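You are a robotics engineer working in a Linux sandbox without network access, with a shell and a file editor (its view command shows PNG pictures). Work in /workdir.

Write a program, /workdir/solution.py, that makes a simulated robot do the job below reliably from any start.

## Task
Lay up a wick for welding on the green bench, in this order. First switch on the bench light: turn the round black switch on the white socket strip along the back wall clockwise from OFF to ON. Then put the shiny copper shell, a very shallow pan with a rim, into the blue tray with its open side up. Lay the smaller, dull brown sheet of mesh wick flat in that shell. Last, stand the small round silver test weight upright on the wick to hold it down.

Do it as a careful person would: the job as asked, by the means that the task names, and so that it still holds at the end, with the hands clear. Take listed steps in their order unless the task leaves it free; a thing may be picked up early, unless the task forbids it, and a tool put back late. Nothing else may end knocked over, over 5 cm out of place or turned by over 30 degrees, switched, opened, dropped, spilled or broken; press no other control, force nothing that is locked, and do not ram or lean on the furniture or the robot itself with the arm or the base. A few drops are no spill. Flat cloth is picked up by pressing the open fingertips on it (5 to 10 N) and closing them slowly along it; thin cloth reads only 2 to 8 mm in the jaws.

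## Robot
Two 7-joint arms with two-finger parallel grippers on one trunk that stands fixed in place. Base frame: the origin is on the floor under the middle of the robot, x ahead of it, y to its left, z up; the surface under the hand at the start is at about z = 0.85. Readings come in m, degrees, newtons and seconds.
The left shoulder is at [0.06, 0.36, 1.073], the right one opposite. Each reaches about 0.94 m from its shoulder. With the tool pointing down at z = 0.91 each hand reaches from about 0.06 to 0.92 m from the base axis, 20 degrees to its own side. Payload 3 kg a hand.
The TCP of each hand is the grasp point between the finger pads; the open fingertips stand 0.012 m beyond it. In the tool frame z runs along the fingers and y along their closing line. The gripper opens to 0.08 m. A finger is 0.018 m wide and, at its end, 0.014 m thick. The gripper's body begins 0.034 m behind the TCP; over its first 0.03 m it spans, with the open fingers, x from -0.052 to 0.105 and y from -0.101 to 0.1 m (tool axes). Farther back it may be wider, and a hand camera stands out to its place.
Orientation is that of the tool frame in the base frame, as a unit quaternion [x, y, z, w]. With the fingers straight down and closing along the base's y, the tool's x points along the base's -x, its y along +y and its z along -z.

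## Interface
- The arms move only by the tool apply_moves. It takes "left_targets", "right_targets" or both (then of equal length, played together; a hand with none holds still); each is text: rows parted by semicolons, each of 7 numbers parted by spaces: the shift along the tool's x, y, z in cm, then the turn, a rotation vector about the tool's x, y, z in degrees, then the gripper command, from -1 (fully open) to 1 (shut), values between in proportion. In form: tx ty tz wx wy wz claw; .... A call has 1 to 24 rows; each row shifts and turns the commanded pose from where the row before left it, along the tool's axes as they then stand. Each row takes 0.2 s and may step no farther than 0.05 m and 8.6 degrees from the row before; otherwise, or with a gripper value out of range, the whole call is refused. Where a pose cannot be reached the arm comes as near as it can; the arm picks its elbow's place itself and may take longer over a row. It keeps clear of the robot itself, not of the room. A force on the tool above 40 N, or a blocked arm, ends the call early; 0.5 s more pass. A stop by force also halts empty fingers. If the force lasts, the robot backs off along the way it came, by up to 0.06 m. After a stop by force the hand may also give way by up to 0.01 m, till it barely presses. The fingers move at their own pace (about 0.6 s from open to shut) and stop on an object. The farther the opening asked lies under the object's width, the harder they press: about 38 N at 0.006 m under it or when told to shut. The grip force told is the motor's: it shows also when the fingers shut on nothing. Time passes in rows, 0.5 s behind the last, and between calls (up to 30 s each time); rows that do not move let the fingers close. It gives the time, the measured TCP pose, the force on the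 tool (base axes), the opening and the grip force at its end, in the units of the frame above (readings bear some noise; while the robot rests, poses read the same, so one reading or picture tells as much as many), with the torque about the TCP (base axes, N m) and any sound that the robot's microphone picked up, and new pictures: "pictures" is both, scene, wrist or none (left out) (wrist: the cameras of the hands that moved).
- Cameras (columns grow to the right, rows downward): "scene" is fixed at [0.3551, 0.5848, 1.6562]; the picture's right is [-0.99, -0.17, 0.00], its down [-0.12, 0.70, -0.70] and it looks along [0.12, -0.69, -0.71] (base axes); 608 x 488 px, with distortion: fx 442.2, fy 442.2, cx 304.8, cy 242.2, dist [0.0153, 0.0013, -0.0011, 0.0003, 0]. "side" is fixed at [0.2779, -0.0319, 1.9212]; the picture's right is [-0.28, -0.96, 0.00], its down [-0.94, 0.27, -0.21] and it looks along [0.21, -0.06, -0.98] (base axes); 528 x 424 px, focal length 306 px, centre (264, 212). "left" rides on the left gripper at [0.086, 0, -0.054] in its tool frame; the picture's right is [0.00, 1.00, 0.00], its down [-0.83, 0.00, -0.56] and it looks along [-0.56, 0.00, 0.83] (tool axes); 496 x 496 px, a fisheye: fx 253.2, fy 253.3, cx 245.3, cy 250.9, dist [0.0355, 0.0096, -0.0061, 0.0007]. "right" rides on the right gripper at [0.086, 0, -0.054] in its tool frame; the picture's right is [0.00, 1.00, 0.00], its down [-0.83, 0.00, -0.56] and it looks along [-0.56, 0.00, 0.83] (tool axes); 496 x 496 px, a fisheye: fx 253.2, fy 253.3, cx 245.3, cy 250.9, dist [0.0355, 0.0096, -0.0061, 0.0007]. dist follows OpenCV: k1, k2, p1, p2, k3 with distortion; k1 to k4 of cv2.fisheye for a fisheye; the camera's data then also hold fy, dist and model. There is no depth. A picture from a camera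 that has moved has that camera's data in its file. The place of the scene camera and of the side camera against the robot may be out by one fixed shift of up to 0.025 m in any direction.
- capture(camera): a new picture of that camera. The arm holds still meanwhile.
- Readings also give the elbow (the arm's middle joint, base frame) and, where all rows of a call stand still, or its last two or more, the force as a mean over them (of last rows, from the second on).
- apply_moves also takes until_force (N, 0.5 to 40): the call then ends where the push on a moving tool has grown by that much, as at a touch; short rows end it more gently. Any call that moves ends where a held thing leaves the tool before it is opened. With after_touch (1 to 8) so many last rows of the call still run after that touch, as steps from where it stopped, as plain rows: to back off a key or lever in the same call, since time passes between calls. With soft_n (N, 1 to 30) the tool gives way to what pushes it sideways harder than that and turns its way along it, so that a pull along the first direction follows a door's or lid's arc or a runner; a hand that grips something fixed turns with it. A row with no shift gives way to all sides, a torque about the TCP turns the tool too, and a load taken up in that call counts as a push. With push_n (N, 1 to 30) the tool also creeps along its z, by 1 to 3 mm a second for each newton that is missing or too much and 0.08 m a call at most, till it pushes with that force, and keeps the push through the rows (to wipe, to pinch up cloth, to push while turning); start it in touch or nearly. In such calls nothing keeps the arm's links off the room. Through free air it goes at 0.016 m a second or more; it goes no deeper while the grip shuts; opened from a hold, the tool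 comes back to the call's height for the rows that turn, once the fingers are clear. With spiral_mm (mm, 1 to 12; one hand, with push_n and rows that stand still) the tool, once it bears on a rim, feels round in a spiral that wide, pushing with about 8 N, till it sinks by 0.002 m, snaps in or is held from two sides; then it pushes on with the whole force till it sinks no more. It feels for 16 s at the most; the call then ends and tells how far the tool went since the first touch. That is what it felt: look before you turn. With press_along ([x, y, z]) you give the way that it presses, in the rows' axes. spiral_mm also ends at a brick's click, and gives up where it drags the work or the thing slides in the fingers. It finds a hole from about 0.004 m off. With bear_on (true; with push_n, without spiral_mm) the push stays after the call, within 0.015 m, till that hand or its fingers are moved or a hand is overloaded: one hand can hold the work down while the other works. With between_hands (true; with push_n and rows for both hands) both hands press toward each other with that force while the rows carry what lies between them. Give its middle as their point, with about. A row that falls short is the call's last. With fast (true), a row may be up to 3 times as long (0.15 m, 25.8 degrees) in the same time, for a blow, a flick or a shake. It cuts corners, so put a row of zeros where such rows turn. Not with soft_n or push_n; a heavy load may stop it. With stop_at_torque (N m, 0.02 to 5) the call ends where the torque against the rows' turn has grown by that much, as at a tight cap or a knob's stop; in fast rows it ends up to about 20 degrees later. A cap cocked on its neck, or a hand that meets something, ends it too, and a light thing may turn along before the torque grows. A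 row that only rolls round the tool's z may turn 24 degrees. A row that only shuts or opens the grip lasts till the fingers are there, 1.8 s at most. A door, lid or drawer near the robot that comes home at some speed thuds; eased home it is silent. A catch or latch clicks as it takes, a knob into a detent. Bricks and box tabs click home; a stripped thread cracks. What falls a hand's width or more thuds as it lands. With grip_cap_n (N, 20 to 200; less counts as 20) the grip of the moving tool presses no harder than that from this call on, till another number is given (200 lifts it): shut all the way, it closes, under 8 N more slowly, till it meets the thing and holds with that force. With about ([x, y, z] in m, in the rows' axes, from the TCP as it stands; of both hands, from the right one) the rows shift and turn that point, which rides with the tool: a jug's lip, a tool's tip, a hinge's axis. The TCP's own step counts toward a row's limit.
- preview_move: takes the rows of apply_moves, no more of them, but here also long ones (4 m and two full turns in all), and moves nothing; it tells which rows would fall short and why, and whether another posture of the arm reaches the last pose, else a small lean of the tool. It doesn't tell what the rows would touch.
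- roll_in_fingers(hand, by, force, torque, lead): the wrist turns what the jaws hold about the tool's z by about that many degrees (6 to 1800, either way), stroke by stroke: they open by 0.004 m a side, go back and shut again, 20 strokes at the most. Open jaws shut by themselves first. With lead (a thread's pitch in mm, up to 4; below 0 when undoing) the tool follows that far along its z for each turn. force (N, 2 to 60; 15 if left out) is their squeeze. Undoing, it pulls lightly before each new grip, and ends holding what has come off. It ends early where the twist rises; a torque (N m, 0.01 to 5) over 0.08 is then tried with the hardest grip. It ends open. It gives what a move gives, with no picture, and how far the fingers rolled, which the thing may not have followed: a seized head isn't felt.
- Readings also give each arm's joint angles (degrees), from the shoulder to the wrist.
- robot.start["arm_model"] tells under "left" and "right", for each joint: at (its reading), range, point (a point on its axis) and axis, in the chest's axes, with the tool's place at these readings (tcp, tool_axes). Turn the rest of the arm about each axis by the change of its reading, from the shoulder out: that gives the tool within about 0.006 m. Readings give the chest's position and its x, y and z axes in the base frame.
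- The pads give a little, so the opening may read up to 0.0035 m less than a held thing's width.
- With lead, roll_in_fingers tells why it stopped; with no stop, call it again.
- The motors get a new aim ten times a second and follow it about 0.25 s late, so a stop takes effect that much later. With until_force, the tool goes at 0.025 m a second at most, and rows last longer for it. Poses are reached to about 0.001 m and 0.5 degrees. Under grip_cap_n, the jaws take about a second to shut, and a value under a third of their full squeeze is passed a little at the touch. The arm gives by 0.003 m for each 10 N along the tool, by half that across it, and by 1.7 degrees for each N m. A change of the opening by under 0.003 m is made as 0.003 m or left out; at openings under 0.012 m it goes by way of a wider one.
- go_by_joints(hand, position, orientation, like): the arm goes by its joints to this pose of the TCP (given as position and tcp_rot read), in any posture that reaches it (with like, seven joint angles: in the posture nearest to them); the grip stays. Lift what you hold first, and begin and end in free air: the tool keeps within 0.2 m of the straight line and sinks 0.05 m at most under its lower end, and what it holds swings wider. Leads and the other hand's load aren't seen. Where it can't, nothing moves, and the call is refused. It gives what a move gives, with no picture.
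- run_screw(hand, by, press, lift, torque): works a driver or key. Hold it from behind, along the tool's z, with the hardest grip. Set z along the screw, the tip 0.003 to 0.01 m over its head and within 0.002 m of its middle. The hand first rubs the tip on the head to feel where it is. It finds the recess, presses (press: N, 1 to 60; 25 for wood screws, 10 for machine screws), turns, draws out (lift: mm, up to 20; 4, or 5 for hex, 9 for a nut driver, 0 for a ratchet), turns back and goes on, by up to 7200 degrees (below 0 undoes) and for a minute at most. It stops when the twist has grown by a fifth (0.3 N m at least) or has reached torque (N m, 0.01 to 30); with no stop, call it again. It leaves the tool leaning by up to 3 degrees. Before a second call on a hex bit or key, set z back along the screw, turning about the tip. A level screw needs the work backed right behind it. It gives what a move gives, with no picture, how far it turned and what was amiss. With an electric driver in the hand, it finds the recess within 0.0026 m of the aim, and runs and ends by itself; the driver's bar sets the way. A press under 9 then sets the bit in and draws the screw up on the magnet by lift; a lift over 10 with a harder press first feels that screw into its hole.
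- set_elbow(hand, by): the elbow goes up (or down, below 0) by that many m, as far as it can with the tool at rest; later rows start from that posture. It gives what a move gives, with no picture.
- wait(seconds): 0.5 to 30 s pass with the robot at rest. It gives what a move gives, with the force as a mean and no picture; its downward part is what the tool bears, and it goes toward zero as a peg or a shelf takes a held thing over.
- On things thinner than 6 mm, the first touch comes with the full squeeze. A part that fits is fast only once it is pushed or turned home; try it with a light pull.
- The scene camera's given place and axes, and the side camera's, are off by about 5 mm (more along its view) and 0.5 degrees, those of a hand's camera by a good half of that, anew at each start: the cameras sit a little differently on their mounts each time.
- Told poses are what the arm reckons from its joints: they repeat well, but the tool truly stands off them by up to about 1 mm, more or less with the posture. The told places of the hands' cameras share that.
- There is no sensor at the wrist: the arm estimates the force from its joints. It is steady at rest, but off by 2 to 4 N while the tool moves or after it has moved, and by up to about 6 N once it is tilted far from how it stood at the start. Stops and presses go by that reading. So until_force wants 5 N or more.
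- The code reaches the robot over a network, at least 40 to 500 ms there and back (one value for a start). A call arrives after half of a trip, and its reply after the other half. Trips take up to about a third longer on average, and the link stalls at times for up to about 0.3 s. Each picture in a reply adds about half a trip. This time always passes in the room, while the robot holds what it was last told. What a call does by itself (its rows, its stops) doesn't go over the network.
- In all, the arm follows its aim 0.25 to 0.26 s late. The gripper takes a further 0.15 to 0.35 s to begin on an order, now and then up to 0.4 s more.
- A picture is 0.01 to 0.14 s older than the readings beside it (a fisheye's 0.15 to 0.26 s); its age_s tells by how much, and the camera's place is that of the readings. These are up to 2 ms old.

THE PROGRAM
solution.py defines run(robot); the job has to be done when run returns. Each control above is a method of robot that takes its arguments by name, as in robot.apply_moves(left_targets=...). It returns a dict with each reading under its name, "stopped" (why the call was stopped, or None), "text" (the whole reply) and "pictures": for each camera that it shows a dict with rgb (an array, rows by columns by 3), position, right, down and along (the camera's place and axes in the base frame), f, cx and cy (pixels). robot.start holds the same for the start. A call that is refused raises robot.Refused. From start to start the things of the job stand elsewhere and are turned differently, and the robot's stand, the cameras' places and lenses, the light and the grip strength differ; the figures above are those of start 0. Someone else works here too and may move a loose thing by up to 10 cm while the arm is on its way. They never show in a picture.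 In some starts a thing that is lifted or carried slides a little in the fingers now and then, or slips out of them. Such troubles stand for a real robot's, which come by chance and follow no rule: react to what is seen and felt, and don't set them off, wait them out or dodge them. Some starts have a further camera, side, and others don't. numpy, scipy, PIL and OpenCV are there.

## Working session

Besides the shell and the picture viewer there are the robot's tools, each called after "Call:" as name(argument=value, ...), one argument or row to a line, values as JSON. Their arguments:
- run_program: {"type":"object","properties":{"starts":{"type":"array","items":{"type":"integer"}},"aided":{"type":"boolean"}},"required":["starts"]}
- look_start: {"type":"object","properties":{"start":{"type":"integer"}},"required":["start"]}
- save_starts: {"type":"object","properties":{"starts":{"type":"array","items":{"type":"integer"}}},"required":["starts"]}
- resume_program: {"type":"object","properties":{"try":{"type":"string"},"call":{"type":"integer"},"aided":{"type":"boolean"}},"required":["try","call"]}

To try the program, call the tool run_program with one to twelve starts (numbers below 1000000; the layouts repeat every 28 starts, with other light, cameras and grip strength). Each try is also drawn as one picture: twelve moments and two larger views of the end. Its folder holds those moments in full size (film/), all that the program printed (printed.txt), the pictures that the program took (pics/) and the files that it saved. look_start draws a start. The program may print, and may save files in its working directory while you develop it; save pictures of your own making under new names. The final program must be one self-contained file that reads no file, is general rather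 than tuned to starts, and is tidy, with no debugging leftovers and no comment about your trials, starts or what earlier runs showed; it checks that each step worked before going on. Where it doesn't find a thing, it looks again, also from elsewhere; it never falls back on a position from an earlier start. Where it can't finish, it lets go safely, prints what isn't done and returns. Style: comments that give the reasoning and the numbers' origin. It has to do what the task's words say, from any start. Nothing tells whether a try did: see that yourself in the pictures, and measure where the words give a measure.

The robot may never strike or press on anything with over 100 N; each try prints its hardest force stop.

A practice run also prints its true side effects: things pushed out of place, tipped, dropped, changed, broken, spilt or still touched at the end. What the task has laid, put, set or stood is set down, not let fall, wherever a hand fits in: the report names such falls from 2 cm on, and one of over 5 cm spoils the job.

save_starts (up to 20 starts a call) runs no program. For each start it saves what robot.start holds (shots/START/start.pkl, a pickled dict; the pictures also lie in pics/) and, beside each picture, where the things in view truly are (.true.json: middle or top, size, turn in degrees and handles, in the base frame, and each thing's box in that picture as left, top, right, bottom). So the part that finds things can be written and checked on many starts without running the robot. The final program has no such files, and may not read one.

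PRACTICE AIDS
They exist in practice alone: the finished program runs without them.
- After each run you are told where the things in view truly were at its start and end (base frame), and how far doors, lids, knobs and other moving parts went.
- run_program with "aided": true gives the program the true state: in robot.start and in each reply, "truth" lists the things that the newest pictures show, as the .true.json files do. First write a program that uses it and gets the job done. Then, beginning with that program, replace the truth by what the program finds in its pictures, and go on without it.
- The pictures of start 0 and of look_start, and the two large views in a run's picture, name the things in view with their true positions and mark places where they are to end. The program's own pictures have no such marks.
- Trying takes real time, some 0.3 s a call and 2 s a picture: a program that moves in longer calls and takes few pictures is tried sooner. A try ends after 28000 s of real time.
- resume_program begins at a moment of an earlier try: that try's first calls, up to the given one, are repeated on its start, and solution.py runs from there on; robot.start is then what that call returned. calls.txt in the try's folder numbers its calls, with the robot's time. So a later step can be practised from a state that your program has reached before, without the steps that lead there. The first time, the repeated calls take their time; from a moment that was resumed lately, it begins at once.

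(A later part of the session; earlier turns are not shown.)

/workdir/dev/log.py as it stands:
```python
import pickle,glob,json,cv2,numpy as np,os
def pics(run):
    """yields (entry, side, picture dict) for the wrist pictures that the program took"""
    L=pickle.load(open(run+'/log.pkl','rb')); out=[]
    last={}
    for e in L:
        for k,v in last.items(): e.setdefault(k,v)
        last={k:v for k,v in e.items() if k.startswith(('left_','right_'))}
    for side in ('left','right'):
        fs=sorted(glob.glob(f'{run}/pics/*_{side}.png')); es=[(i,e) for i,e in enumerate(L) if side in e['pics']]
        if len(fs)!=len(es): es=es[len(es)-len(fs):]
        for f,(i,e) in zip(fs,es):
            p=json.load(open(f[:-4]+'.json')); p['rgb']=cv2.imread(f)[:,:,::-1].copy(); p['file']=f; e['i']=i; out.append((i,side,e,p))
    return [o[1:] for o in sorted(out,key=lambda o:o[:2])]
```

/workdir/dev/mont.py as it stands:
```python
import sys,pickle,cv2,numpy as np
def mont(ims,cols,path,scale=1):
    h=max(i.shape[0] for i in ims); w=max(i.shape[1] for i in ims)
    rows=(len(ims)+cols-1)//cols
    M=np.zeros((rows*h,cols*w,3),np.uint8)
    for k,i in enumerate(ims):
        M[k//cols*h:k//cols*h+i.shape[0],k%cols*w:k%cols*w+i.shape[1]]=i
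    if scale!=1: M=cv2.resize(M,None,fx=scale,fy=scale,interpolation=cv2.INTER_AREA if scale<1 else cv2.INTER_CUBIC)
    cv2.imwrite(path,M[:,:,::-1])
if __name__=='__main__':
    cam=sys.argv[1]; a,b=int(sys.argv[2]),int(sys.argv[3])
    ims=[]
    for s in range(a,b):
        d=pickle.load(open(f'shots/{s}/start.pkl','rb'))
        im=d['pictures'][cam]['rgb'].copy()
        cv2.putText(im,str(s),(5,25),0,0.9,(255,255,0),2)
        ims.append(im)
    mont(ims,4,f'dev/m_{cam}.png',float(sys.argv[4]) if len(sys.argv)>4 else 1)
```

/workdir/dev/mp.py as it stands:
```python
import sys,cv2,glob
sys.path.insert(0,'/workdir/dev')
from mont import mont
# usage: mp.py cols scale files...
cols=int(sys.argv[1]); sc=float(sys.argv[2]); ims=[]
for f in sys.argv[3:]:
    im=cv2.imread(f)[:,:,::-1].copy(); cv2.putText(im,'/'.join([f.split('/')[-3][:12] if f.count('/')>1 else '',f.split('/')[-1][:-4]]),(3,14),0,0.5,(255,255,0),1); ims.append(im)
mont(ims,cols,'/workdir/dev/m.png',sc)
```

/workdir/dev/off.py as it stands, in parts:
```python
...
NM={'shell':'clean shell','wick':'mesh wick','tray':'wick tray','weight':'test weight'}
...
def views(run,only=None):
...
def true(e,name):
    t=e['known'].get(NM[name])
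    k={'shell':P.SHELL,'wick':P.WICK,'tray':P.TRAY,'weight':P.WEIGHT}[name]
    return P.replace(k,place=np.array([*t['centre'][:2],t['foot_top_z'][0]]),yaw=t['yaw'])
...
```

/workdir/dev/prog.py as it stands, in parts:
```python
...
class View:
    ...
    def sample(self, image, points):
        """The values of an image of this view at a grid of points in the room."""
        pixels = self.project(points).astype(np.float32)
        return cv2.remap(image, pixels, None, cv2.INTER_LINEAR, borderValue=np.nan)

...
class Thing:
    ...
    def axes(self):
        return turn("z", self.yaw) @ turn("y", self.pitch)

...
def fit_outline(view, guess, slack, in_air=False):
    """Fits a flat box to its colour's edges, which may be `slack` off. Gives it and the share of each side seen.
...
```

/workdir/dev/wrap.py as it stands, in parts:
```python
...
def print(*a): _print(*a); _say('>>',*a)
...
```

Call:
run_program(
  starts=[0,1,10],
  aided=true,
)

```text
start 0: the program ran to its end; ended at 308 s after 207 calls; force stops 0; side effects: none; picture: runs/011_start0/film.png
truly, at the start (base frame, m): wick bench light switch middle [0.929, -0.02, 1.05], turned to 0.0 degrees (shut 0.0, open 90.0); clean shell middle [0.401, -0.214, 0.852], turned 152.0 degrees; wick tray top [0.47, 0.019, 0.854], turned -115.0 degrees; mesh wick middle [0.272, 0.112, 0.851], turned 158.0 degrees; test weight middle [0.303, 0.026, 0.872], turned -126.0 degrees; spot welder ram middle [0.635, -0.45, 1.049], slid to -0.0 (shut 0.0, open 0.04); spot welder lever middle [0.673, -0.501, 1.172], turned to -0.0 degrees (shut 0.0, open 75.0); spot welder power switch middle [0.548, -0.22, 0.91], turned to 0.0 degrees (shut 0.0, open 90.0); wick tray middle [0.47, 0.019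, 0.864], turned -115.0 degrees
truly, at the end (base frame, m): wick bench light switch middle [0.929, -0.02, 1.05], turned to 90.0 degrees (shut 0.0, open 90.0); clean shell middle [0.47, 0.022, 0.856], turned 154.0 degrees; wick tray top [0.47, 0.019, 0.854], turned -115.0 degrees; mesh wick middle [0.471, 0.021, 0.858], turned 154.0 degrees; test weight middle [0.47, 0.023, 0.881], turned -122.0 degrees; wick tray middle [0.47, 0.019, 0.864], turned -115.0 degrees; spot welder power switch middle [0.548, -0.22, 0.91], turned to 0.0 degrees (shut 0.0, open 90.0); spot welder ram middle [0.635, -0.45, 1.049], slid to -0.0 (shut 0.0, open 0.04); spot welder lever middle [0.673, -0.501, 1.172], turned to -0.0 degrees (shut 0.0, open 75.0)
truly, parts that move: wick bench light switch turns from 0 (shut) to 90 (open) degrees: 0 at the start, 0 to 90 on the way, 90 at the end; spot welder ram slides from 0 (shut) to 40 (open) mm: -0 at the start, -0 to -0 on the way, -0 at the end; spot welder lever turns from 0 (shut) to 75 (open) degrees: -0 at the start, -0 to -0 on the way, -0 at the end; spot welder power switch turns from 0 (shut) to 90 (open) degrees: 0 at the start, 0 to 0 on the way, 0 at the end; wick bench shells drawer slides from 0 (shut) to 384 (open) mm: 0 at the start, 0 to 0 on the way, 0 at the end
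touch shell -3.4 [ -0.1415  -1.1134 -14.9693] 0.3375108083474174 -0.11222354750636197
after True [0.4665 0.0198 0.854 ] [0.4665 0.0198 0.854 ]
touch wick -0.7 [ 21.2174  -0.1786 -12.8904] -0.2317370042472362 -0.8110147656705325
after True [0.4681 0.022  0.854 ] [0.4703 0.0189 0.8575]
With the weight: the shell isn't where it was seen
With the weight: the weight couldn't be got between the fingers
With the weight: the weight couldn't be got between the fingers
With the weight: the weight couldn't be got between the fingers
With the weight: the weight couldn't be got between the fingers
Not done: the weight could not be placed

start 1: the program ran to its end; ended at 259 s after 160 calls; force stops 0; side effects: none; picture: runs/011_start1/film.png
truly, at the start (base frame, m): wick bench light switch middle [0.929, -0.02, 1.05], turned to 0.0 degrees (shut 0.0, open 90.0); clean shell middle [0.302, -0.047, 0.852], turned -10.0 degrees; wick tray top [0.457, -0.005, 0.854], turned 95.0 degrees; mesh wick middle [0.315, -0.151, 0.851], turned -42.0 degrees; test weight middle [0.257, 0.145, 0.872], turned -120.0 degrees; spot welder ram middle [0.635, -0.45, 1.049], slid to -0.0 (shut 0.0, open 0.04); spot welder lever middle [0.673, -0.501, 1.172], turned to -0.0 degrees (shut 0.0, open 75.0); spot welder power switch middle [0.548, -0.22, 0.91], turned to 0.0 degrees (shut 0.0, open 90.0); mesh roll middle [0.76, 0.12, 1.6], turned -91.0 degrees; wick tray middle [0.457, -0.005, 0.864], turned 95.0 degrees
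truly, at the end (base frame, m): wick bench light switch middle [0.929, -0.02, 1.05], turned to 90.0 degrees (shut 0.0, open 90.0); clean shell middle [0.455, -0.005, 0.856], turned 5.0 degrees; wick tray top [0.457, -0.004, 0.854], turned 95.0 degrees; mesh wick middle [0.458, -0.004, 0.858], turned 4.0 degrees; test weight middle [0.257, 0.145, 0.872], turned -120.0 degrees; spot welder ram middle [0.635, -0.45, 1.049], slid to -0.0 (shut 0.0, open 0.04); spot welder power switch middle [0.548, -0.22, 0.91], turned to 0.0 degrees (shut 0.0, open 90.0); spot welder lever middle [0.673, -0.501, 1.172], turned to -0.0 degrees (shut 0.0, open 75.0)
truly, parts that move: wick bench light switch turns from 0 (shut) to 90 (open) degrees: 0 at the start, 0 to 90 on the way, 90 at the end; spot welder ram slides from 0 (shut) to 40 (open) mm: -0 at the start, -0 to -0 on the way, -0 at the end; spot welder lever turns from 0 (shut) to 75 (open) degrees: -0 at the start, -0 to -0 on the way, -0 at the end; spot welder power switch turns from 0 (shut) to 90 (open) degrees: 0 at the start, 0 to 0 on the way, 0 at the end; wick bench shells drawer slides from 0 (shut) to 384 (open) mm: 0 at the start, 0 to 0 on the way, 0 at the end; wick bench powder drawer slides from 0 (shut) to 384 (open) mm: 0 at the start, 0 to 0 on the way, 0 at the end
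touch shell -2.8 [ 11.5181   0.6435 -15.2627] -0.05493483293768531 -1.0418210550665272
after True [ 0.4532 -0.0043  0.854 ] [ 0.4532 -0.0043  0.854 ]
With the wick: the shell isn't where it was seen
With the wick: there is no room to get at the wick
With the wick: there is no room to get at the wick
With the wick: not found: wick
With the wick: there is no room to get at the wick
Not done: the wick could not be placed

start 10: the program ran to its end; ended at 374 s after 182 calls; force stops 0; side effects: none; picture: runs/011_start10/film.png
truly, at the start (base frame, m): wick bench light switch middle [0.929, 0.03, 1.05], turned to 0.0 degrees (shut 0.0, open 90.0); clean shell middle [0.5, -0.188, 0.852], turned -108.0 degrees; wick tray top [0.504, 0.062, 0.854], turned -95.0 degrees; mesh wick middle [0.349, -0.101, 0.851], turned -47.0 degrees; test weight middle [0.402, 0.266, 0.872], turned 114.0 degrees; spot welder lever middle [0.674, -0.451, 1.172], turned to -0.0 degrees (shut 0.0, open 75.0); spot welder ram middle [0.635, -0.4, 1.049], slid to -0.0 (shut 0.0, open 0.04); spot welder power switch middle [0.548, -0.17, 0.91], turned to 0.0 degrees (shut 0.0, open 90.0); wick tray middle [0.504, 0.062, 0.864], turned -95.0 degrees; powder can middle [0.764, -0.149, 1.574], turned -88.0 degrees; mesh roll middle [0.76, -0.041, 1.6], turned -87.0 degrees
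truly, at the end (base frame, m): wick bench light switch middle [0.929, 0.03, 1.05], turned to 90.0 degrees (shut 0.0, open 90.0); clean shell middle [0.505, 0.081, 0.856], turned -95.0 degrees; wick tray top [0.504, 0.062, 0.854], turned -95.0 degrees; mesh wick middle [0.506, 0.082, 0.858], turned -95.0 degrees; test weight middle [0.402, 0.266, 0.872], turned 114.0 degrees; spot welder ram middle [0.635, -0.4, 1.049], slid to -0.0 (shut 0.0, open 0.04); spot welder lever middle [0.674, -0.451, 1.172], turned to -0.0 degrees (shut 0.0, open 75.0); spot welder power switch middle [0.548, -0.17, 0.91], turned to 0.0 degrees (shut 0.0, open 90.0); wick tray middle [0.504, 0.062, 0.864], turned -95.0 degrees
truly, parts that move: wick bench light switch turns from 0 (shut) to 90 (open) degrees: 0 at the start, 0 to 90 on the way, 90 at the end; spot welder lever turns from 0 (shut) to 75 (open) degrees: -0 at the start, -0 to -0 on the way, -0 at the end; spot welder ram slides from 0 (shut) to 40 (open) mm: -0 at the start, -0 to -0 on the way, -0 at the end; spot welder power switch turns from 0 (shut) to 90 (open) degrees: 0 at the start, 0 to 0 on the way, 0 at the end; wick bench shells drawer slides from 0 (shut) to 384 (open) mm: 0 at the start, 0 to 0 on the way, 0 at the end
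touch shell -1.6 [ -0.4314   0.1723 -14.5011] 0.16114354917243645 -0.9357990860083767
after True [0.5074 0.0819 0.854 ] [0.5074 0.0819 0.854 ]
With the wick: the shell isn't where it was seen
With the wick: not found: wick
With the wick: not found: wick
With the wick: not found: wick
With the wick: not found: wick
Not done: the wick could not be placed
```

```bash
cd /workdir; cat > dev/tr.sh <<'E'
# tr.sh run from to : compact trace between call numbers
awk -v a=$2 -v b=$3 '/^  \[[0-9]+\]/{n=substr($1,2,length($1)-2)+0} n>=a&&n<=b' /workdir/runs/$1/trace.txt | sed -E 's/ q\[[^]]*\]//; s/^ +//; s/ +/ /g; s/ tilt0$//; s/pitch 0.0 //' | cut -c1-150 | awk '/^dz/{printf "%s | ",$0; next}{print}'
E
sh dev/tr.sh 011_start0 33 135
```

```text
[33] 64 apply r [ 0.3969 -0.2167 0.9617] F[-1 -1 0] w0.0799
dz 0.1 px 1.11 | fit tray air0 [0. 1. 0. 0.5] err [-5.5 1.5] z0.0 y-0.3
find tray 0.38
find weight 0.04
dz -1.3 px 0.73 | fit shell air0 [1. 1. 1. 1.] err [-2.5 0.6] z0.0 y-0.3
find shell 0.95 [ 0.3985 -0.2134 0.85 ] 151.7 err [-2.5 0.6] z0.0 y-0.3
[34] 65 apply r [ 0.3985 -0.2133 0.962 ] F[-1 -1 0] w0.0799
[35] 67 apply r [ 0.3984 -0.2131 0.9014] F[0 0 2] w0.0799
[36] 68 apply r [ 0.3984 -0.2131 0.9015] F[0 0 2] w0.0799
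dz -2.5 px 0.52 | fit shell air0 [1. 1. 1. 1.] err [-1.7 -0.2] z0.0 y-0.4
find shell 0.93 [ 0.3993 -0.2142 0.85 ] 151.6 err [-1.7 -0.2] z0.0 y-0.4
[37] 69 apply r [ 0.3998 -0.2142 0.9016] F[0 0 1] w0.0799
[38] 71 apply r [ 0.3996 -0.2139 0.8697] F[0 0 1] w0.0799
[39] 72 apply r [ 0.3995 -0.214 0.8698] F[0 0 0] w0.0799
dz -3.0 px 0.42 | fit shell air0 [1. 1. 1. 1.] err [-0.7 -0.6] z0.0 y-0.3
find shell 0.87 [ 0.4003 -0.2146 0.85 ] 151.7 err [-0.7 -0.6] z0.0 y-0.3
[40] 73 apply r [ 0.4003 -0.2145 0.8697] F[0 0 0] w0.0799
[41] 76 apply r [ 0.4003 -0.215 0.8619] F[ 0 -1 2] w0.0799 stopped in row 15 (right hand): the force on the tool changed by as much as was asked; the
[42] 77 apply r [ 0.4003 -0.215 0.8619] F[ 0 -1 1] w0.0799
dz -3.1 px 0.41 | fit shell air0 [1. 1. 1. 1.] err [-0.8 -0.7] z0.0 y-0.2
find shell 0.79 [ 0.4002 -0.2147 0.85 ] 151.8 err [-0.8 -0.7] z0.0 y-0.2
[43] 79 apply r [ 0.4004 -0.2149 0.8619] F[ 0 -1 0] w0.0692
[44] 81 apply r [ 0.4002 -0.2151 0.9013] F[0 0 0] w0.0692
[45] 82 apply r [ 0.4001 -0.2151 0.9017] F[0 0 0] w0.0692
fit shell air1 [1. 1. 0.65 0.65] pitch 0.4 err [ 0.1 -0.7] z-2.5 y-0.2
[46] 83 apply r [ 0.4001 -0.2153 0.9049] F[0 0 0] w0.0692
[47] 84 apply r [ 0.4002 -0.2153 0.9058] F[ 0 -1 0] w0.0692
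[48] 84 apply r [ 0.4003 -0.2153 0.9056] F[-1 -1 0] w0.0692
[49] 88 apply r [0.4653 0.0206 0.9049] F[ 0 -1 0] w0.0692
[50] 88 apply r [0.4654 0.0201 0.9047] F[ 0 -1 0] w0.0692
fit shell air1 [1. 1. 0.65 0.6 ] pitch -0.1 err [-1. -0.5] z-3.3 y0.1
dz -2.4 px 0.54 | fit tray air0 [0.8 0.8 0.7 0.05] err [-1.8 0.1] z0.0 y-0.2
[51] 90 apply r [0.469 0.0199 0.8816] F[ 1 -1 0] w0.0692
[52] 91 apply r [0.469 0.0199 0.8814] F[ 1 -1 0] w0.0692
fit shell air1 [1. 1. 0.65 0.6 ] pitch -0.1 err [-0.6 -1. ] z-2.6 y0.7
dz -2.4 px 0.47 | fit tray air0 [0.35 0.4 1. 0.6 ] err [-1.8 0.1] z0.0 y-0.1
[53] 92 apply r [0.4687 0.02 0.8744] F[ 0 -1 1] w0.0692
[54] 96 apply r [0.4692 0.0198 0.8656] F[ 1 -2 1] w0.0692 stopped in row 14 (right hand): the force on the tool changed by as much as was asked; the
>> touch shell -3.4 [ -0.1415 -1.1134 -14.9693] 0.3375108083474174 -0.11222354750636197
[55] 97 apply r [0.4692 0.0198 0.8656] F[ 1 -2 1] w0.0799
[56] 99 apply r [0.4686 0.0201 0.8862] F[ 0 -1 0] w0.0799
[57] 100 apply r [0.4696 0.0195 0.9596] F[0 0 1] w0.0799
[58] 101 apply r [0.4695 0.0196 0.9593] F[0 0 1] w0.0799
dz -3.1 px 0.71 | fit tray air0 [0.95 0.95 1. 0.75] err [-2.6 0.3] z0.0 y-0.2
find tray 0.88 [0.4674 0.0193 0.85 ] 64.8 err [-2.6 0.3] z0.0 y-0.2
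dz -2.2 px 0.70 | fit shell air0 [1. 1. 0.6 1. ] err [-2.5 -0.2] z0.0 y-0.0
find shell 0.93 [0.4665 0.0198 0.854 ] 155.0 err [-2.5 -0.2] z0.0 y-0.0
find shell 0.93 [0.4665 0.0198 0.854 ] 155.0 err [-2.5 -0.2] z0.0 y-0.0
>> after True [0.4665 0.0198 0.854 ] [0.4665 0.0198 0.854 ]
[59] 103 apply r [0.4696 0.0195 1.1002] F[ 0 -1 1] w0.0799
[60] 106 go_by r [ 0.3594 -0.4002 1.2204] F[0 0 0] w0.0799
[61] 108 go_by l [0.2715 0.1127 1.1197] F[-1 1 0] w0.0799
[62] 110 apply l [0.2715 0.1133 0.9627] F[-1 0 0] w0.0699
[63] 111 apply l [0.2717 0.113 0.9629] F[-1 0 -1] w0.0699
dz 0.0 px 1.31 | fit tray air0 [0. 0. 0. 0.6] err [-3.1 31.4] z0.0 y89.0
find tray 0.41
find weight 0.63 [0.2895 0.0394 0.85 ] 0.0 err [-13.5 13.4] z0.0 y-54.0
dz 1.2 px 0.72 | fit wick air0 [1. 1. 1. 1.] err [-2.1 0. ] z0.0 y0.4
find wick 0.93 [0.2699 0.112 0.85 ] 158.4 err [-2.1 0. ] z0.0 y0.4
[64] 113 apply l [0.2716 0.1127 1.0988] F[-1 0 0] w0.0699
[65] 114 go_by r [ 0.3597 -0.4 1.2203] F[ 0 -1 0] w0.0799
[66] 115 go_by l [0.2512 0.1192 1.1198] F[ 0 1 -2] w0.0699
[67] 116 apply l [0.251 0.119 0.9619] F[ 1 0 -1] w0.0699
[68] 117 apply l [0.251 0.1191 0.9622] F[ 1 0 -1] w0.0699
dz -4.3 px 1.48 | fit tray air0 [0.95 0.25 0.85 0.95] err [ 4.6 -1.4] z0.0 y-0.6
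find tray 0.42
find weight 0.45
dz 1.5 px 0.76 | fit wick air0 [1. 1. 1. 1.] err [-2.9 0.3] z0.0 y0.5
find wick 0.92 [0.2691 0.1123 0.85 ] 158.5 err [-2.9 0.3] z0.0 y0.5
[69] 118 apply l [0.2599 0.1159 0.9622] F[ 0 -1 -3] w0.0699
[70] 120 apply l [0.2598 0.1158 0.9021] F[ 0 0 -1] w0.0699
[71] 121 apply l [0.2598 0.1159 0.9021] F[0 0 0] w0.0699
dz 0.3 px 0.55 | fit wick air0 [1. 1. 1. 1.] err [-2.5 -0. ] z0.0 y0.6
find wick 0.93 [0.2695 0.112 0.85 ] 158.6 err [-2.5 -0. ] z0.0 y0.6
[72] 122 apply l [0.2598 0.1158 0.9022] F[ 0 -1 0] w0.0699
[73] 124 apply l [0.2611 0.1157 0.8698] F[0 1 0] w0.0699
[74] 125 apply l [0.261 0.1158 0.8699] F[0 1 0] w0.0699
dz -0.4 px 0.46 | fit wick air0 [1. 1. 1. 1.] err [-1.9 -0.2] z0.0 y0.7
find wick 0.92 [0.2701 0.1118 0.85 ] 158.7 err [-1.9 -0.2] z0.0 y0.7
[75] 126 apply l [0.2516 0.1189 0.8697] F[ 2 -1 -1] w0.0699
[76] 130 apply l [0.2514 0.1192 0.8621] F[ 2 0 -2] w0.0699 stopped in row 15 (left hand): the force on the tool changed by as much as was asked; the 
[77] 131 apply l [0.2514 0.1192 0.8621] F[ 2 0 -2] w0.0699
dz -0.2 px 0.48 | fit wick air0 [1. 1. 1. 1.] err [-2.4 0.1] z0.0 y0.8
find wick 0.88 [0.2696 0.1121 0.85 ] 158.8 err [-2.4 0.1] z0.0 y0.8
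[78] 132 apply l [0.2517 0.1183 0.8623] F[ 1 1 -1] w0.0551
[79] 134 apply l [0.2505 0.1186 0.9018] F[ 0 1 -4] w0.0551
[80] 135 apply l [0.2505 0.1187 0.9016] F[ 0 1 -4] w0.0551
fit wick air1 [1. 1. 0.6 0.45] pitch -0.1 err [-0.9 -0.1] z-1.7 y0.1
[81] 136 apply l [0.2503 0.1187 0.9033] F[ 0 0 -4] w0.0551
[82] 137 apply l [0.3412 0.1 0.9037] F[-2 -1 -2] w0.0551
[83] 138 apply l [0.3408 0.0986 0.9036] F[-1 0 -2] w0.0551
[84] 139 apply l [0.3403 0.0997 0.9025] F[ 0 -1 -1] w0.0551
[85] 141 apply l [0.4478 0.0295 0.9028] F[-1 -1 -2] w0.0551
[86] 142 apply l [0.4474 0.0295 0.9029] F[-1 0 -2] w0.0551
fit wick air1 [1. 0. 0.6 0.45] pitch -0.2 err [-2.3 0. ] z-0.3 y1.1
dz -1.6 px 0.57 | fit shell air0 [1. 0. 0.4 0.35] err [-0.6 -1.4] z0.0 y-0.3
[87] 144 apply l [0.4517 0.0289 0.8827] F[-2 0 0] w0.0551
[88] 145 apply l [0.4515 0.0283 0.8825] F[-2 0 0] w0.0551
fit wick air1 [1. 0. 0.6 0.5] pitch -0.8 err [-0.5 -0.2] z-0.4 y-0.5
dz -2.5 px 0.51 | fit shell air0 [1. 0. 0.2 0.15] err [ 0.7 -1.6] z0.0 y-0.7
[89] 146 apply l [0.4504 0.0279 0.875 ] F[-1 0 2] w0.0551
[90] 149 apply l [0.4512 0.0282 0.8697] F[ 0 -1 2] w0.0551 stopped in row 13 (left hand): the force on the tool changed by as much as was asked; the 
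>> touch wick -0.7 [ 21.2174 -0.1786 -12.8904] -0.2317370042472362 -0.8110147656705325
[91] 150 apply l [0.4501 0.0283 0.8696] F[ 0 -1 1] w0.0662
[92] 152 apply l [0.4499 0.0282 0.8894] F[-1 -2 -1] w0.0662
[93] 153 apply l [0.4505 0.0285 0.9595] F[ 0 0 -3] w0.0799
[94] 154 apply l [0.4501 0.0284 0.9598] F[ 0 0 -3] w0.0799
dz -2.6 px 0.76 | fit tray air0 [0.85 0.85 0.7 0.75] err [ 0.1 -0.4] z0.0 y-0.2
find tray 0.76 [0.4701 0.0186 0.85 ] 64.8 err [ 0.1 -0.4] z0.0 y-0.2
dz -1.8 px 0.74 | fit shell air0 [1. 1. 1. 1.] err [-1.9 0. ] z0.0 y0.1
find shell 0.94 [0.4681 0.022 0.854 ] 154.1 err [-1.9 0. ] z0.0 y0.1
find shell 0.94 [0.4681 0.022 0.854 ] 154.1 err [-1.9 0. ] z0.0 y0.1
>> after True [0.4681 0.022 0.854 ] [0.4703 0.0189 0.8575]
[95] 156 apply l [0.4503 0.0276 1.1002] F[-2 2 -2] w0.0799
[96] 158 go_by l [0.3595 0.4004 1.2201] F[ 0 -3 -2] w0.0799
[97] 161 go_by r [0.289 0.0395 1.1195] F[0 0 2] w0.0799
[98] 163 apply r [0.2896 0.0394 0.9709] F[0 0 0] w0.0562
[99] 164 apply r [0.2896 0.0392 0.9708] F[ 0 0 -1] w0.0562
dz -2.9 px 1.12 | fit tray air0 [0.2 0.95 0.55 0.75] err [ 0.4 -0.1] z0.0 y-0.1
find tray 0.46
find weight 0.74 [0.3005 0.0244 0.85 ] 0.0 err [-2.5 -1.6] z0.0 y-54.0
[100] 165 apply r [0.3005 0.0251 0.9698] F[0 0 0] w0.0562
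[101] 166 apply r [0.3004 0.0249 0.9695] F[-1 0 0] w0.0562
dz -2.8 px 1.10 | fit tray air0 [0.05 1. 0.75 0.85] err [-0. 0.3] z0.0 y0.0
find tray 0.48
find weight 0.73 [0.3005 0.0244 0.85 ] 0.0 err [-2.5 -1.6] z0.0 y-54.0
[102] 167 apply r [0.3004 0.024 0.9695] F[0 0 1] w0.0562
[103] 169 apply r [0.301 0.0245 0.9102] F[1 0 1] w0.0562
[104] 169 apply r [0.3009 0.0246 0.9104] F[1 0 1] w0.0562
find weight 0.73 [0.3005 0.0254 0.85 ] 0.0 err [-2.5 -0.6] z0.0 y-54.0
[105] 170 apply r [0.3005 0.0254 0.9105] F[ 1 -1 1] w0.0562
[106] 173 apply r [0.3005 0.0258 0.8698] F[0 0 1] w0.0562
[107] 174 apply r [0.3005 0.0259 0.87 ] F[1 0 1] w0.0562
find weight 0.61 [0.3005 0.0244 0.85 ] 0.0 err [-2.5 -1.6] z0.0 y-54.0
[108] 176 apply r [0.3006 0.0259 0.87 ] F[0 0 1] w0.0296
[109] 177 apply r [0.3006 0.0254 0.9101] F[ 1 0 -2] w0.0296
[110] 178 apply r [0.3005 0.0255 0.9095] F[ 1 0 -2] w0.0296
[111] 179 apply r [0.3006 0.0255 0.91 ] F[ 1 0 -2] w0.0296
[112] 180 apply r [0.3004 0.0254 0.9105] F[ 1 0 -2] w0.0296
[113] 181 apply r [0.3006 0.0257 0.9096] F[ 1 -1 -2] w0.0296
[114] 183 apply r [0.4684 0.0229 0.9108] F[-1 -1 -1] w0.0296
[115] 184 apply r [0.4684 0.0229 0.9107] F[-1 -1 -1] w0.0296
dz -3.4 px 0.54 | fit shell air0 [1. 1. 1. 0.3] err [-1.5 1.1] z0.0 y0.1
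[116] 186 apply r [0.4682 0.0231 0.8907] F[ 0 -1 -1] w0.0296
[117] 186 apply r [0.4681 0.0232 0.8909] F[ 0 -1 -1] w0.0296
dz -3.3 px 0.48 | fit shell air0 [0.8 0.9 1. 0. ] err [-1.3 1.2] z0.0 y0.1
dz -3.3 px 0.48 | fit shell air0 [0.8 0.9 1. 0. ] err [-1.3 1.2] z0.0 y0.1
find shell 0.60
find shell 0.60
>> With the weight: the shell isn't where it was seen
[118] 192 apply r [0.4687 0.023 0.8788] F[ 0 0 -2] w0.0296 stopped in row 22 (right hand): the force on the tool changed by as much as was asked; the
[119] 193 apply r [0.4689 0.0231 0.8788] F[ 0 0 -2] w0.0296 stopped in row 5 (right hand): the force on the tool changed by as much as was asked; the 
[120] 195 apply r [0.469 0.0232 0.8789] F[0 0 0] w0.0496
[121] 197 apply r [0.4691 0.0222 1.0992] F[-1 -1 0] w0.0496
[122] 198 apply l [0.3599 0.4001 1.2201] F[ 0 -2 -2] w0.0799
[123] 199 apply r [0.4693 0.0221 1.0995] F[-1 -1 0] w0.0795
[124] 201 go_by l [0.3804 0.2006 1.12 ] F[ 1 1 -1] w0.0799
[125] 202 apply l [0.3801 0.2001 1.1195] F[ 1 1 -1] w0.0799
[126] 204 go_by r [ 0.3795 -0.2004 1.1202] F[ 0 -1 1] w0.0795
[127] 205 apply r [ 0.3797 -0.2001 1.1202] F[ 0 -1 1] w0.0795
dz -4.9 px 1.59 | fit tray air0 [1. 1. 0.7 1. ] err [ 0.5 -0.9] z0.0 y-0.3
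find tray 0.87 [0.4705 0.0181 0.85 ] 64.7 err [ 0.5 -0.9] z0.0 y-0.3
dz -5.0 px 1.67 | fit tray air0 [1. 1. 1. 1.] err [-3.2 -0.1] z0.0 y-0.3
find tray 0.89 [0.4668 0.0189 0.85 ] 64.7 err [-3.2 -0.1] z0.0 y-0.3
find weight 0.60 [0.4725 0.0194 0.85 ] 0.0 err [ 2.5 -3.6] z-9.0 y-58.0
find weight 0.62 [0.4695 0.0264 0.85 ] 0.0 err [-0.5 3.4] z-9.0 y-58.0
[128] 208 go_by r [ 0.3597 -0.3999 1.2206] F[ 0 -1 0] w0.0795
[129] 210 go_by l [0.469 0.0257 1.12 ] F[ 0 0 -1] w0.0799
[130] 212 apply l [0.471 0.0276 0.9706] F[ 0 -1 -1] w0.0559
[131] 212 apply l [0.4707 0.0273 0.9704] F[ 0 -1 -1] w0.0559
dz -2.7 px 0.76 | fit tray air0 [1. 0.8 1. 0.85] err [-0.6 -0. ] z0.0 y-0.2
find tray 0.87 [0.4694 0.019 0.85 ] 64.8 err [-0.6 -0. ] z0.0 y-0.2
find weight 0.61 [0.4725 0.0214 0.85 ] 0.0 err [ 2.5 -1.6] z-9.0 y-58.0
[132] 214 apply l [0.4727 0.0215 0.9694] F[-1 -1 -2] w0.0559
[133] 214 apply l [0.4728 0.0216 0.9695] F[-1 -1 -2] w0.0559
dz -2.4 px 0.75 | fit tray air0 [1. 0.8 1. 0.9] err [-0.6 -0. ] z0.0 y-0.1
find tray 0.87 [0.4694 0.019 0.85 ] 64.9 err [-0.6 -0. ] z0.0 y-0.1
find weight 0.61 [0.4725 0.0214 0.85 ] 0.0 err [ 2.5 -1.6] z-9.0 y-58.0
[134] 216 apply l [0.473 0.0205 0.9694] F[ 0 0 -2] w0.0559
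[135] 216 apply l [0.4727 0.0207 0.9697] F[ 0 0 -2] w0.0559
dz -2.5 px 0.75 | fit tray air0 [1. 0.85 1. 0.9 ] err [-0.7 0.1] z0.0 y-0.1
find tray 0.88 [0.4693 0.0191 0.85 ] 64.9 err [-0.7 0.1] z0.0 y-0.1
find weight 0.63 [0.4715 0.0214 0.85 ] 0.0 err [ 1.5 -1.6] z-9.0 y-58.0
```

```bash
cd /workdir/dev; cat > t22.py <<'E'
from off import *
import glob
# edge offsets against viewing slope, for a thing lying at its true pose
name=sys.argv[1]; rows=[]
for run in sorted(glob.glob('/workdir/runs/011_*')):
  for e,a,v in views(run):
    if NM[name] not in e['known'] or a.position[2]>1.0: continue
    if not any(t['name']==NM[name] for t in e.get('truth',[])): continue
    t=true(e,name)
    if np.linalg.norm(t.place[:2]-a.position[:2])>0.08: continue
    if name=='wick' and t.place[2]>0.851 and t.place[2]<0.89: continue
    rec=[]
    for k,(n,h,o) in enumerate((([1,0,0],t.length/2,t.width/2),([-1,0,0],t.length/2,t.width/2),([0,1,0],t.width/2,t.length/2),([0,-1,0],t.width/2,t.length/2))):
        n=t.axes@np.array(n,float); tg=np.cross(P.UP,n)
        R=0.03 if name=='tray' else 0.008
        off=np.linspace(-R,R,161)
        pr=t.place+n*h+np.linspace(-1,1,15)[:,None,None]*(o-0.012)*tg+off[None,:,None]*n
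        lv=v.sample(v.maps[t.colour],pr)-.5; f=(lv[:,:-1]>0)&(lv[:,1:]<=0); ok=f.sum(1)==1
        if ok.sum()<5: rec.append(None); continue
        d=np.median(off[f.argmax(1)][ok]); q=t.place+n*(h+d)
        slope=((q-v.origin)@n)/(v.origin[2]-q[2])
        rec.append((d*1000,slope))
    for k in(0,2):
        if rec[k] and rec[k+1]: rows.append((k,*rec[k],*rec[k+1],v.origin[2]-t.place[2])); print(run[-8:],e['i'],a.side,np.round(rows[-1],2))
rows=np.array(rows)
for k in(0,2):
    r=rows[rows[:,0]==k]
    A=np.c_[np.ones(len(r)),np.maximum(r[:,2],0)+np.maximum(r[:,4],0),np.minimum(r[:,2],0)+np.minimum(r[:,4],0)]
    if not A[:,2].any(): A=A[:,:2]
    x=np.linalg.lstsq(A,r[:,1]+r[:,3],rcond=None)[0]; print(k,'size diff, h away, h facing',x,np.std(A@x-r[:,1]-r[:,3]))
E
python3 t22.py shell | tail -60; python3 t22.py wick | tail -2;  python3 t22.py tray | tail -2
```

```text
1_start0 179 left [ 0.    1.4  -0.2  -0.5   0.75  0.17]
1_start0 179 left [2.   1.2  0.36 0.9  0.07 0.17]
1_start0 181 left [ 0.    1.2  -0.21 -0.4   0.76  0.16]
1_start0 181 left [2.   1.1  0.36 0.9  0.08 0.16]
1_start0 183 left [ 0.    1.4  -0.2  -0.4   0.76  0.16]
1_start0 183 left [2.   1.3  0.37 0.9  0.07 0.16]
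1_start0 194 left [ 0.    1.3  -0.23 -0.3   0.78  0.17]
1_start0 194 left [2.   1.   0.39 1.1  0.04 0.17]
1_start0 196 left [ 0.    1.1  -0.2  -0.1   0.75  0.16]
1_start0 196 left [2.   1.2  0.36 0.7  0.07 0.16]
1_start0 198 left [ 0.    1.2  -0.19 -0.1   0.74  0.17]
1_start0 198 left [2.   1.3  0.36 0.9  0.07 0.17]
1_start0 200 left [ 0.    1.5  -0.2  -0.4   0.75  0.16]
1_start0 200 left [2.   1.4  0.37 0.9  0.07 0.16]
1_start0 202 left [ 0.    1.3  -0.21 -0.4   0.76  0.17]
1_start0 202 left [2.   1.3  0.36 1.1  0.07 0.17]
1_start0 204 left [ 0.    1.4  -0.2  -0.5   0.75  0.16]
1_start0 204 left [2.   1.4  0.37 0.7  0.07 0.16]
1_start1 33 left [ 0.    0.2   0.87  1.6  -0.31  0.16]
1_start1 33 left [2.   1.2  0.18 0.8  0.25 0.16]
1_start1 36 left [ 0.    0.4   1.36  1.6  -0.49  0.11]
1_start1 36 left [2.   0.8  0.28 0.6  0.39 0.11]
1_start1 39 left [ 0.    1.2   1.97  1.1  -0.71  0.07]
1_start1 39 left [2.   0.6  0.41 0.4  0.56 0.07]
1_start1 42 left [ 0.    2.2   2.19  0.9  -0.78  0.07]
1_start1 42 left [2.   0.6  0.46 0.5  0.61 0.07]
1_start1 45 left [ 0.    2.1   2.2   1.7  -0.77  0.07]
1_start1 45 left [2.   0.7  0.46 0.1  0.62 0.07]
1_start1 50 left [ 0.    3.9   2.22  1.3  -0.78  0.07]
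1_start1 50 left [2.   1.6  0.47 0.1  0.61 0.07]
1_start1 52 left [ 0.    6.    2.24  0.6  -0.78  0.07]
1_start1 52 left [2.   0.75 0.45 0.4  0.62 0.07]
1_start1 58 left [ 0.   -1.2   0.89  2.3  -0.32  0.16]
1_start1 58 left [2.   0.2  0.19 0.7  0.26 0.16]
1_start1 80 left [2.  0.7 0.3 0.3 0.4 0.1]
1_start1 82 left [2.   0.6  0.37 0.2  0.5  0.08]
_start10 33 right [0.   0.1  0.12 0.8  0.41 0.17]
_start10 33 right [ 2.    0.6   0.8   1.2  -0.38  0.17]
_start10 38 right [0.   0.5  0.12 1.7  0.42 0.17]
_start10 38 right [ 2.    1.7   0.82  0.8  -0.4   0.17]
_start10 43 right [ 0.   -0.3  -0.24  0.6   0.78  0.17]
_start10 43 right [ 2.    1.7   0.22 -1.2   0.19  0.17]
_start10 46 right [ 0.   -0.2  -0.37  1.7   1.2   0.11]
_start10 46 right [2.   1.   0.32 0.   0.33 0.11]
_start10 49 right [ 0.   -0.5  -0.52  3.    1.72  0.08]
_start10 49 right [2.   0.6  0.46 0.1  0.46 0.08]
_start10 52 right [ 0.   -0.5  -0.56  4.2   1.89  0.07]
_start10 52 right [2.   0.6  0.52 0.3  0.48 0.07]
_start10 55 right [ 0.   -0.7  -0.56  5.    1.9   0.07]
_start10 55 right [2.   0.6  0.52 0.35 0.49 0.07]
_start10 61 right [ 0.   -0.7  -0.57  6.8   1.93  0.07]
_start10 61 right [ 2.    1.6   0.51 -0.5   0.49  0.07]
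_start10 63 right [ 0.   -0.4  -0.56  6.6   1.92  0.07]
_start10 63 right [2.   1.6  0.5  0.15 0.51 0.07]
_start10 69 right [ 0.   -0.4  -0.24  0.8   0.79  0.16]
_start10 69 right [ 2.    1.4   0.23 -1.2   0.2   0.16]
_start10 102 left [2.   1.9  0.34 1.7  0.4  0.1 ]
_start10 104 left [2.   1.5  0.43 0.55 0.45 0.08]
0 size diff, h away, h facing [-0.6584  1.6954 -1.4678] 0.8933888852813394
2 size diff, h away, h facing [ 2.4272 -1.2766 -3.2953] 0.7390306152899644
0 size diff, h away, h facing [ 1.5534 -0.1748  0.2975] 0.25206562251431125
2 size diff, h away, h facing [ 1.6335 -0.7121] 0.4965486346340267
0 size diff, h away, h facing [ 205.3117 -108.0479] 4.460561246537096
2 size diff, h away, h facing [-0.9438 26.2485 21.5235] 0.3279879038464667
```

```bash
cd /workdir/dev; cat > t23.py <<'E'
from off import *
import glob
V={}
for run in sorted(glob.glob('/workdir/runs/011_*')):
  for e,a,v in views(run):
    for name in('shell','wick','tray'):
        if not any(t['name']==NM[name] for t in e.get('truth',[])) or a.position[2]>1.0: continue
        t=true(e,name)
        if np.linalg.norm(t.place[:2]-a.position[:2])>0.05: continue
        if name=='wick' and 0.851<t.place[2]<0.885: continue
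        V.setdefault(name,[]).append((run[-7:],e,a.side,a.position.copy(),v,t))
def test(name,show=False,**kw):
    out=[]
    for run,e,side,pos,v,t in V[name]:
        t=P.replace(t,**kw)
        f,s=P.fit_outline(v,t,0.018 if name=='tray' else 0.006,True)
        if s.min()<0.3: continue
        ax=v.axes[:,1]*[1,1,0]; ax/=np.linalg.norm(ax)
        d=(f.place-t.place)*1000; out.append([d@ax,d@np.cross(P.UP,ax),d[2],f.pitch*np.sign(t.axes[:,0]@ax)])
        if show: print(run,e['i'],side,round(pos[2]-t.place[2],3),np.round(out[-1],1),s)
    out=np.array(out); print(name,kw,len(out),out.mean(0).round(2),out.std(0).round(2))
test('wick',True)
for h in(.0035,.002,.0012,.0006): test('shell',height=h)
test('shell',True,height=.0012)
for h in(.028,.026): test('tray',height=h)
E
python3 t23.py | awk 'NR<25||/\{/||(NR%2==0&&NR<75)'
```

```text
_start0 63 left 0.113 [-1.9 -0.8  1.  -0.4] [1. 1. 1. 1.]
_start0 68 left 0.112 [-3.1 -0.7  2.1  0.6] [1. 1. 1. 1.]
_start0 71 left 0.052 [-2.5 -0.9  0.8  0.7] [1. 1. 1. 1.]
_start0 74 left 0.02 [-1.8 -0.9 -0.   0.8] [1. 1. 1. 1.]
_start0 77 left 0.012 [-2.5 -0.8  0.1  1. ] [0.95 1.   1.   1.  ]
_start0 80 left 0.012 [-0.8 -0.4 -1.7 -0.1] [1.   1.   0.45 0.6 ]
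_start1 63 left 0.113 [-2.9  0.   2.7  1.5] [1. 1. 1. 1.]
_start1 66 left 0.052 [-2.4  0.2  1.1  0.9] [1. 1. 1. 1.]
_start1 69 left 0.02 [-1.7 -0.1  0.5  1.1] [1. 1. 1. 1.]
_start1 72 left 0.012 [-1.7  0.2  0.5  1.1] [1. 1. 1. 1.]
_start1 75 left 0.012 [-1.1  0.  -0.4  0.6] [1.  1.  0.5 0.5]
start10 74 left 0.113 [-1.8  0.5  2.5  0.9] [1. 1. 1. 1.]
start10 85 left 0.112 [-2.7 -0.2  4.1  1.6] [1. 1. 1. 1.]
start10 88 left 0.052 [-2.  -0.1  1.4  1. ] [1. 1. 1. 1.]
start10 91 left 0.021 [-1.5 -0.2  0.8  0.9] [1. 1. 1. 1.]
start10 94 left 0.012 [-1.5 -0.3  0.4  0.9] [1. 1. 1. 1.]
start10 97 left 0.013 [-0.   0.8  0.1  0.5] [1.   1.   0.45 0.55]
wick {} 17 [-1.89 -0.21  0.93  0.81] [0.76 0.48 1.3  0.47]
shell {'height': 0.0035} 52 [-1.02 -0.29 -0.78  1.31] [1.5  0.56 1.46 1.16]
shell {'height': 0.002} 52 [-1.45 -0.32  0.78  0.92] [1.31 0.55 1.45 1.11]
shell {'height': 0.0012} 52 [-1.68 -0.33  1.61  0.72] [1.22 0.55 1.45 1.09]
shell {'height': 0.0006} 52 [-1.85 -0.35  2.23  0.57] [1.16 0.56 1.45 1.1 ]
_start0 33 right 0.112 [-3.3 -0.7  2.3  0.8] [1. 1. 1. 1.]
_start0 36 right 0.051 [-2.5 -1.   0.6  0.8] [1. 1. 1. 1.]
_start0 42 right 0.012 [-1.6 -0.9 -0.6 -0.3] [1. 1. 1. 1.]
_start0 50 right 0.012 [-1.9 -0.9 -0.9 -0.6] [1.   1.   0.6  0.65]
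_start0 58 right 0.105 [-3.7 -1.7  3.2  2.3] [1.   1.   0.75 1.  ]
_start0 115 right 0.057 [-0.7  1.6 -1.  -0.5] [1.   1.   1.   0.55]
_start0 133 left 0.116 [-2.  -0.3  2.7  1.5] [1. 1. 1. 1.]
_start0 137 left 0.116 [-2.7 -0.3  3.3  2. ] [1. 1. 1. 1.]
_start0 141 left 0.116 [-2.4 -0.4  2.5  1.5] [1. 1. 1. 1.]
_start0 154 left 0.115 [-2.4 -0.3  2.8  1.6] [1. 1. 1. 1.]
_start0 158 left 0.116 [-2.3 -0.4  2.7  1.5] [1. 1. 1. 1.]
_start0 162 left 0.116 [-2.4 -0.4  2.7  1.5] [1. 1. 1. 1.]
_start0 175 left 0.116 [-2.3 -0.5  2.7  1.4] [1. 1. 1. 1.]
_start0 179 left 0.116 [-2.4 -0.4  2.8  1.6] [1. 1. 1. 1.]
_start0 183 left 0.116 [-2.3 -0.4  2.8  1.6] [1. 1. 1. 1.]
_start0 196 left 0.115 [-1.9 -0.3  2.4  1.3] [1. 1. 1. 1.]
_start0 200 left 0.116 [-2.5 -0.4  3.1  1.8] [1. 1. 1. 1.]
_start0 204 left 0.116 [-2.3 -0.4  2.8  1.6] [1. 1. 1. 1.]
_start1 36 left 0.052 [-2.3  0.2  1.1  0.5] [1. 1. 1. 1.]
_start1 42 left 0.012 [-0.6  0.2 -0.2 -0.3] [1.   1.   0.95 1.  ]
_start1 50 left 0.013 [-0.8  0.9  0.1 -1. ] [1.   1.   0.55 0.65]
_start1 58 left 0.106 [-3.  -0.2  1.4  1. ] [1. 1. 1. 1.]
start10 38 right 0.112 [-2.2  0.3  3.6  1.4] [1. 1. 1. 1.]
start10 46 right 0.052 [-0.  -0.6  0.4  0.2] [1. 1. 1. 1.]
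start10 52 right 0.013 [ 0.9 -0.2 -0.1 -0.9] [1. 1. 1. 1.]
start10 61 right 0.013 [ 0.9 -0.7  0.9 -1.7] [1.   0.65 0.6  0.45]
start10 69 right 0.106 [ 0.5 -1.3 -0.6  0. ] [1. 1. 1. 1.]
shell {'height': 0.0012} 52 [-1.68 -0.33  1.61  0.72] [1.22 0.55 1.45 1.09]
tray {'height': 0.028} 35 [-0.65 -0.05 -2.36 -0.14] [0.5  0.62 0.4  0.18]
tray {'height': 0.026} 35 [-0.73 -0.07 -0.35 -0.15] [0.45 0.56 0.4  0.14]
```

```bash
cd /workdir; sh dev/tr.sh 011_start1 76 84; echo; sh dev/tr.sh 011_start10 33 46 | grep -v "tray\|weight"; echo ...; sh dev/tr.sh 011_start10 98 106; python3 -c "
import sys; sys.path.insert(0,'dev')
from log import pics
fs=[]
for r,ii in (('0',(63,86,88,117)),('1',(80,82)),('10',(102,104))):
  for side,e,p in pics('runs/011_start'+r):
    if e['i'] in ii: fs.append(p['file'])
import os; os.system('python3 dev/mp.py 4 0.9 '+' '.join(fs))
"
```

```text
[76] 120 apply l [ 0.3144 -0.1511 0.9036] F[1 0 1] w0.0551
[77] 121 apply l [ 0.313 -0.1513 0.9032] F[ 1 -1 0] w0.0551
[78] 122 apply l [ 0.3153 -0.1508 0.9021] F[1 0 0] w0.0551
[79] 125 apply l [ 0.452 -0.0031 0.9033] F[ 0 0 -1] w0.0551
[80] 126 apply l [ 0.4519 -0.0035 0.9033] F[ 0 0 -1] w0.0551
fit wick air1 [1. 0. 0.45 0.6 ] pitch -2.1 err [-3.3 -0.1] z0.8 y0.1 tilt1
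dz -2.0 px 0.54 | fit shell air0 [0. 1. 0.2 0.2] err [-0.7 -0.3] z0.0 y-1.3
[81] 127 apply l [ 0.4562 -0.0045 0.8817] F[1 0 1] w0.0551
[82] 128 apply l [ 0.4562 -0.0045 0.8816] F[ 1 -1 1] w0.0551
fit wick air1 [1. 0. 0.4 0.55] pitch 0.5 err [-1.1 0.4] z0.6 y-1.1
dz -2.4 px 0.47 | fit shell air0 [0. 1. 0.15 0.1 ] err [-0.1 0.1] z0.0 y-1.0
dz -2.4 px 0.46 | fit shell air0 [0. 1. 0.15 0.1 ] err [-0.1 0.1] z0.0 y-1.0
find shell 0.39
find shell 0.39
>> With the wick: the shell isn't where it was seen
[83] 133 apply l [ 0.4565 -0.0047 0.8698] F[1 0 1] w0.0551 stopped in row 21 (left hand): the force on the tool changed by as much as was asked; the 
[84] 135 apply l [ 0.457 -0.0045 0.8698] F[1 0 2] w0.0551 stopped in row 4 (left hand): the force on the tool changed by as much as was asked; the c

[33] 74 apply r [ 0.4782 -0.2034 0.9651] F[1 0 0] w0.0119
dz -1.6 px 0.79 | fit shell air0 [1. 1. 1. 1.] err [-0.6 0.3] z0.0 y-0.2
find shell 0.94 [ 0.4994 -0.1877 0.85 ] 71.8 err [-0.6 0.3] z0.0 y-0.2
[34] 79 apply r [ 0.4778 -0.2035 0.8714] F[-1 1 -1] w0.0119
[35] 82 apply r [ 0.4781 -0.2035 0.866 ] F[ 1 0 -1] w0.0119 stopped in row 12 (right hand): the force on the tool changed by as much as was asked; the
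[36] 86 apply r [ 0.4012 -0.2476 0.8657] F[1 3 6] w0.0119
[37] 88 apply r [ 0.4002 -0.2486 0.9619] F[-1 1 -1] w0.0119
[38] 89 apply r [ 0.4002 -0.2485 0.9623] F[0 1 0] w0.0119
dz 0.2 px 0.79 | fit shell air0 [1. 1. 1. 1.] err [-1. 0.5] z0.0 y0.0
find shell 0.96 [ 0.422 -0.2315 0.85 ] 72.0 err [-1. 0.5] z0.0 y0.0
[39] 92 apply r [ 0.4003 -0.2486 1.1005] F[ 1 1 -2] w0.0119
[40] 93 go_by l [0.3598 0.3997 1.2201] F[1 0 0] w0.0800
[41] 96 go_by r [ 0.4216 -0.2312 1.1202] F[-1 1 0] w0.0119
[42] 98 apply r [ 0.4228 -0.2318 0.9615] F[ 0 1 -1] w0.0798
[43] 99 apply r [ 0.4226 -0.2318 0.9615] F[0 1 0] w0.0798
dz -3.2 px 0.75 | fit shell air0 [1. 1. 1. 1.] err [1.6 0.3] z0.0 y0.1
find shell 0.93 [ 0.4246 -0.2317 0.85 ] 72.1 err [1.6 0.3] z0.0 y0.1
[44] 101 apply r [ 0.4242 -0.2315 0.9613] F[-1 0 0] w0.0798
[45] 103 apply r [ 0.4246 -0.2315 0.9022] F[1 0 0] w0.0798
[46] 104 apply r [ 0.4246 -0.2316 0.9023] F[1 0 0] w0.0798
dz -2.5 px 0.55 | fit shell air0 [1. 1. 1. 1.] err [0.8 0.7] z0.0 y0.3
find shell 0.93 [ 0.4238 -0.2313 0.85 ] 72.3 err [0.8 0.7] z0.0 y0.3
...
[98] 199 apply l [ 0.4478 -0.1001 0.9029] F[ 0 -2 0] w0.0551
[99] 202 apply l [0.5066 0.0826 0.9033] F[ 0 -1 0] w0.0551
[100] 203 apply l [0.5077 0.0828 0.9026] F[ 0 0 -1] w0.0551
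[101] 205 apply l [0.5074 0.0827 0.9026] F[ 0 -1 -1] w0.0551
[102] 206 apply l [0.5073 0.0827 0.9026] F[ 0 0 -1] w0.0551
fit wick air1 [1. 0. 0.55 0.5 ] pitch -0.7 err [0.2 1. ] z-0.5 y-0.3
dz 1.2 px 0.52 | fit shell air0 [1. 0. 0.25 0.25] err [0.4 2. ] z0.0 y0.1
[103] 208 apply l [0.5063 0.0833 0.8825] F[0 1 1] w0.0551
[104] 210 apply l [0.5063 0.0832 0.8823] F[0 1 1] w0.0551
fit wick air1 [1. 0. 0.5 0.45] pitch 2.2 err [0.5 0.7] z0.1 y-0.6 tilt1
dz -2.0 px 0.46 | fit shell air0 [1. 0. 0.1 0.1] err [0.6 0.4] z0.0 y-0.4
dz -2.0 px 0.46 | fit shell air0 [1. 0. 0.1 0.1] err [0.6 0.4] z0.0 y-0.4
find shell 0.37
find shell 0.37
>> With the wick: the shell isn't where it was seen
[105] 216 apply l [0.5066 0.0826 0.8698] F[ 1 -1 1] w0.0551 stopped in row 22 (left hand): the force on the tool changed by as much as was asked; the 
[106] 218 apply l [0.5068 0.0826 0.8698] F[1 0 0] w0.0551 stopped in row 4 (left hand): the force on the tool changed by as much as was asked; the c
```

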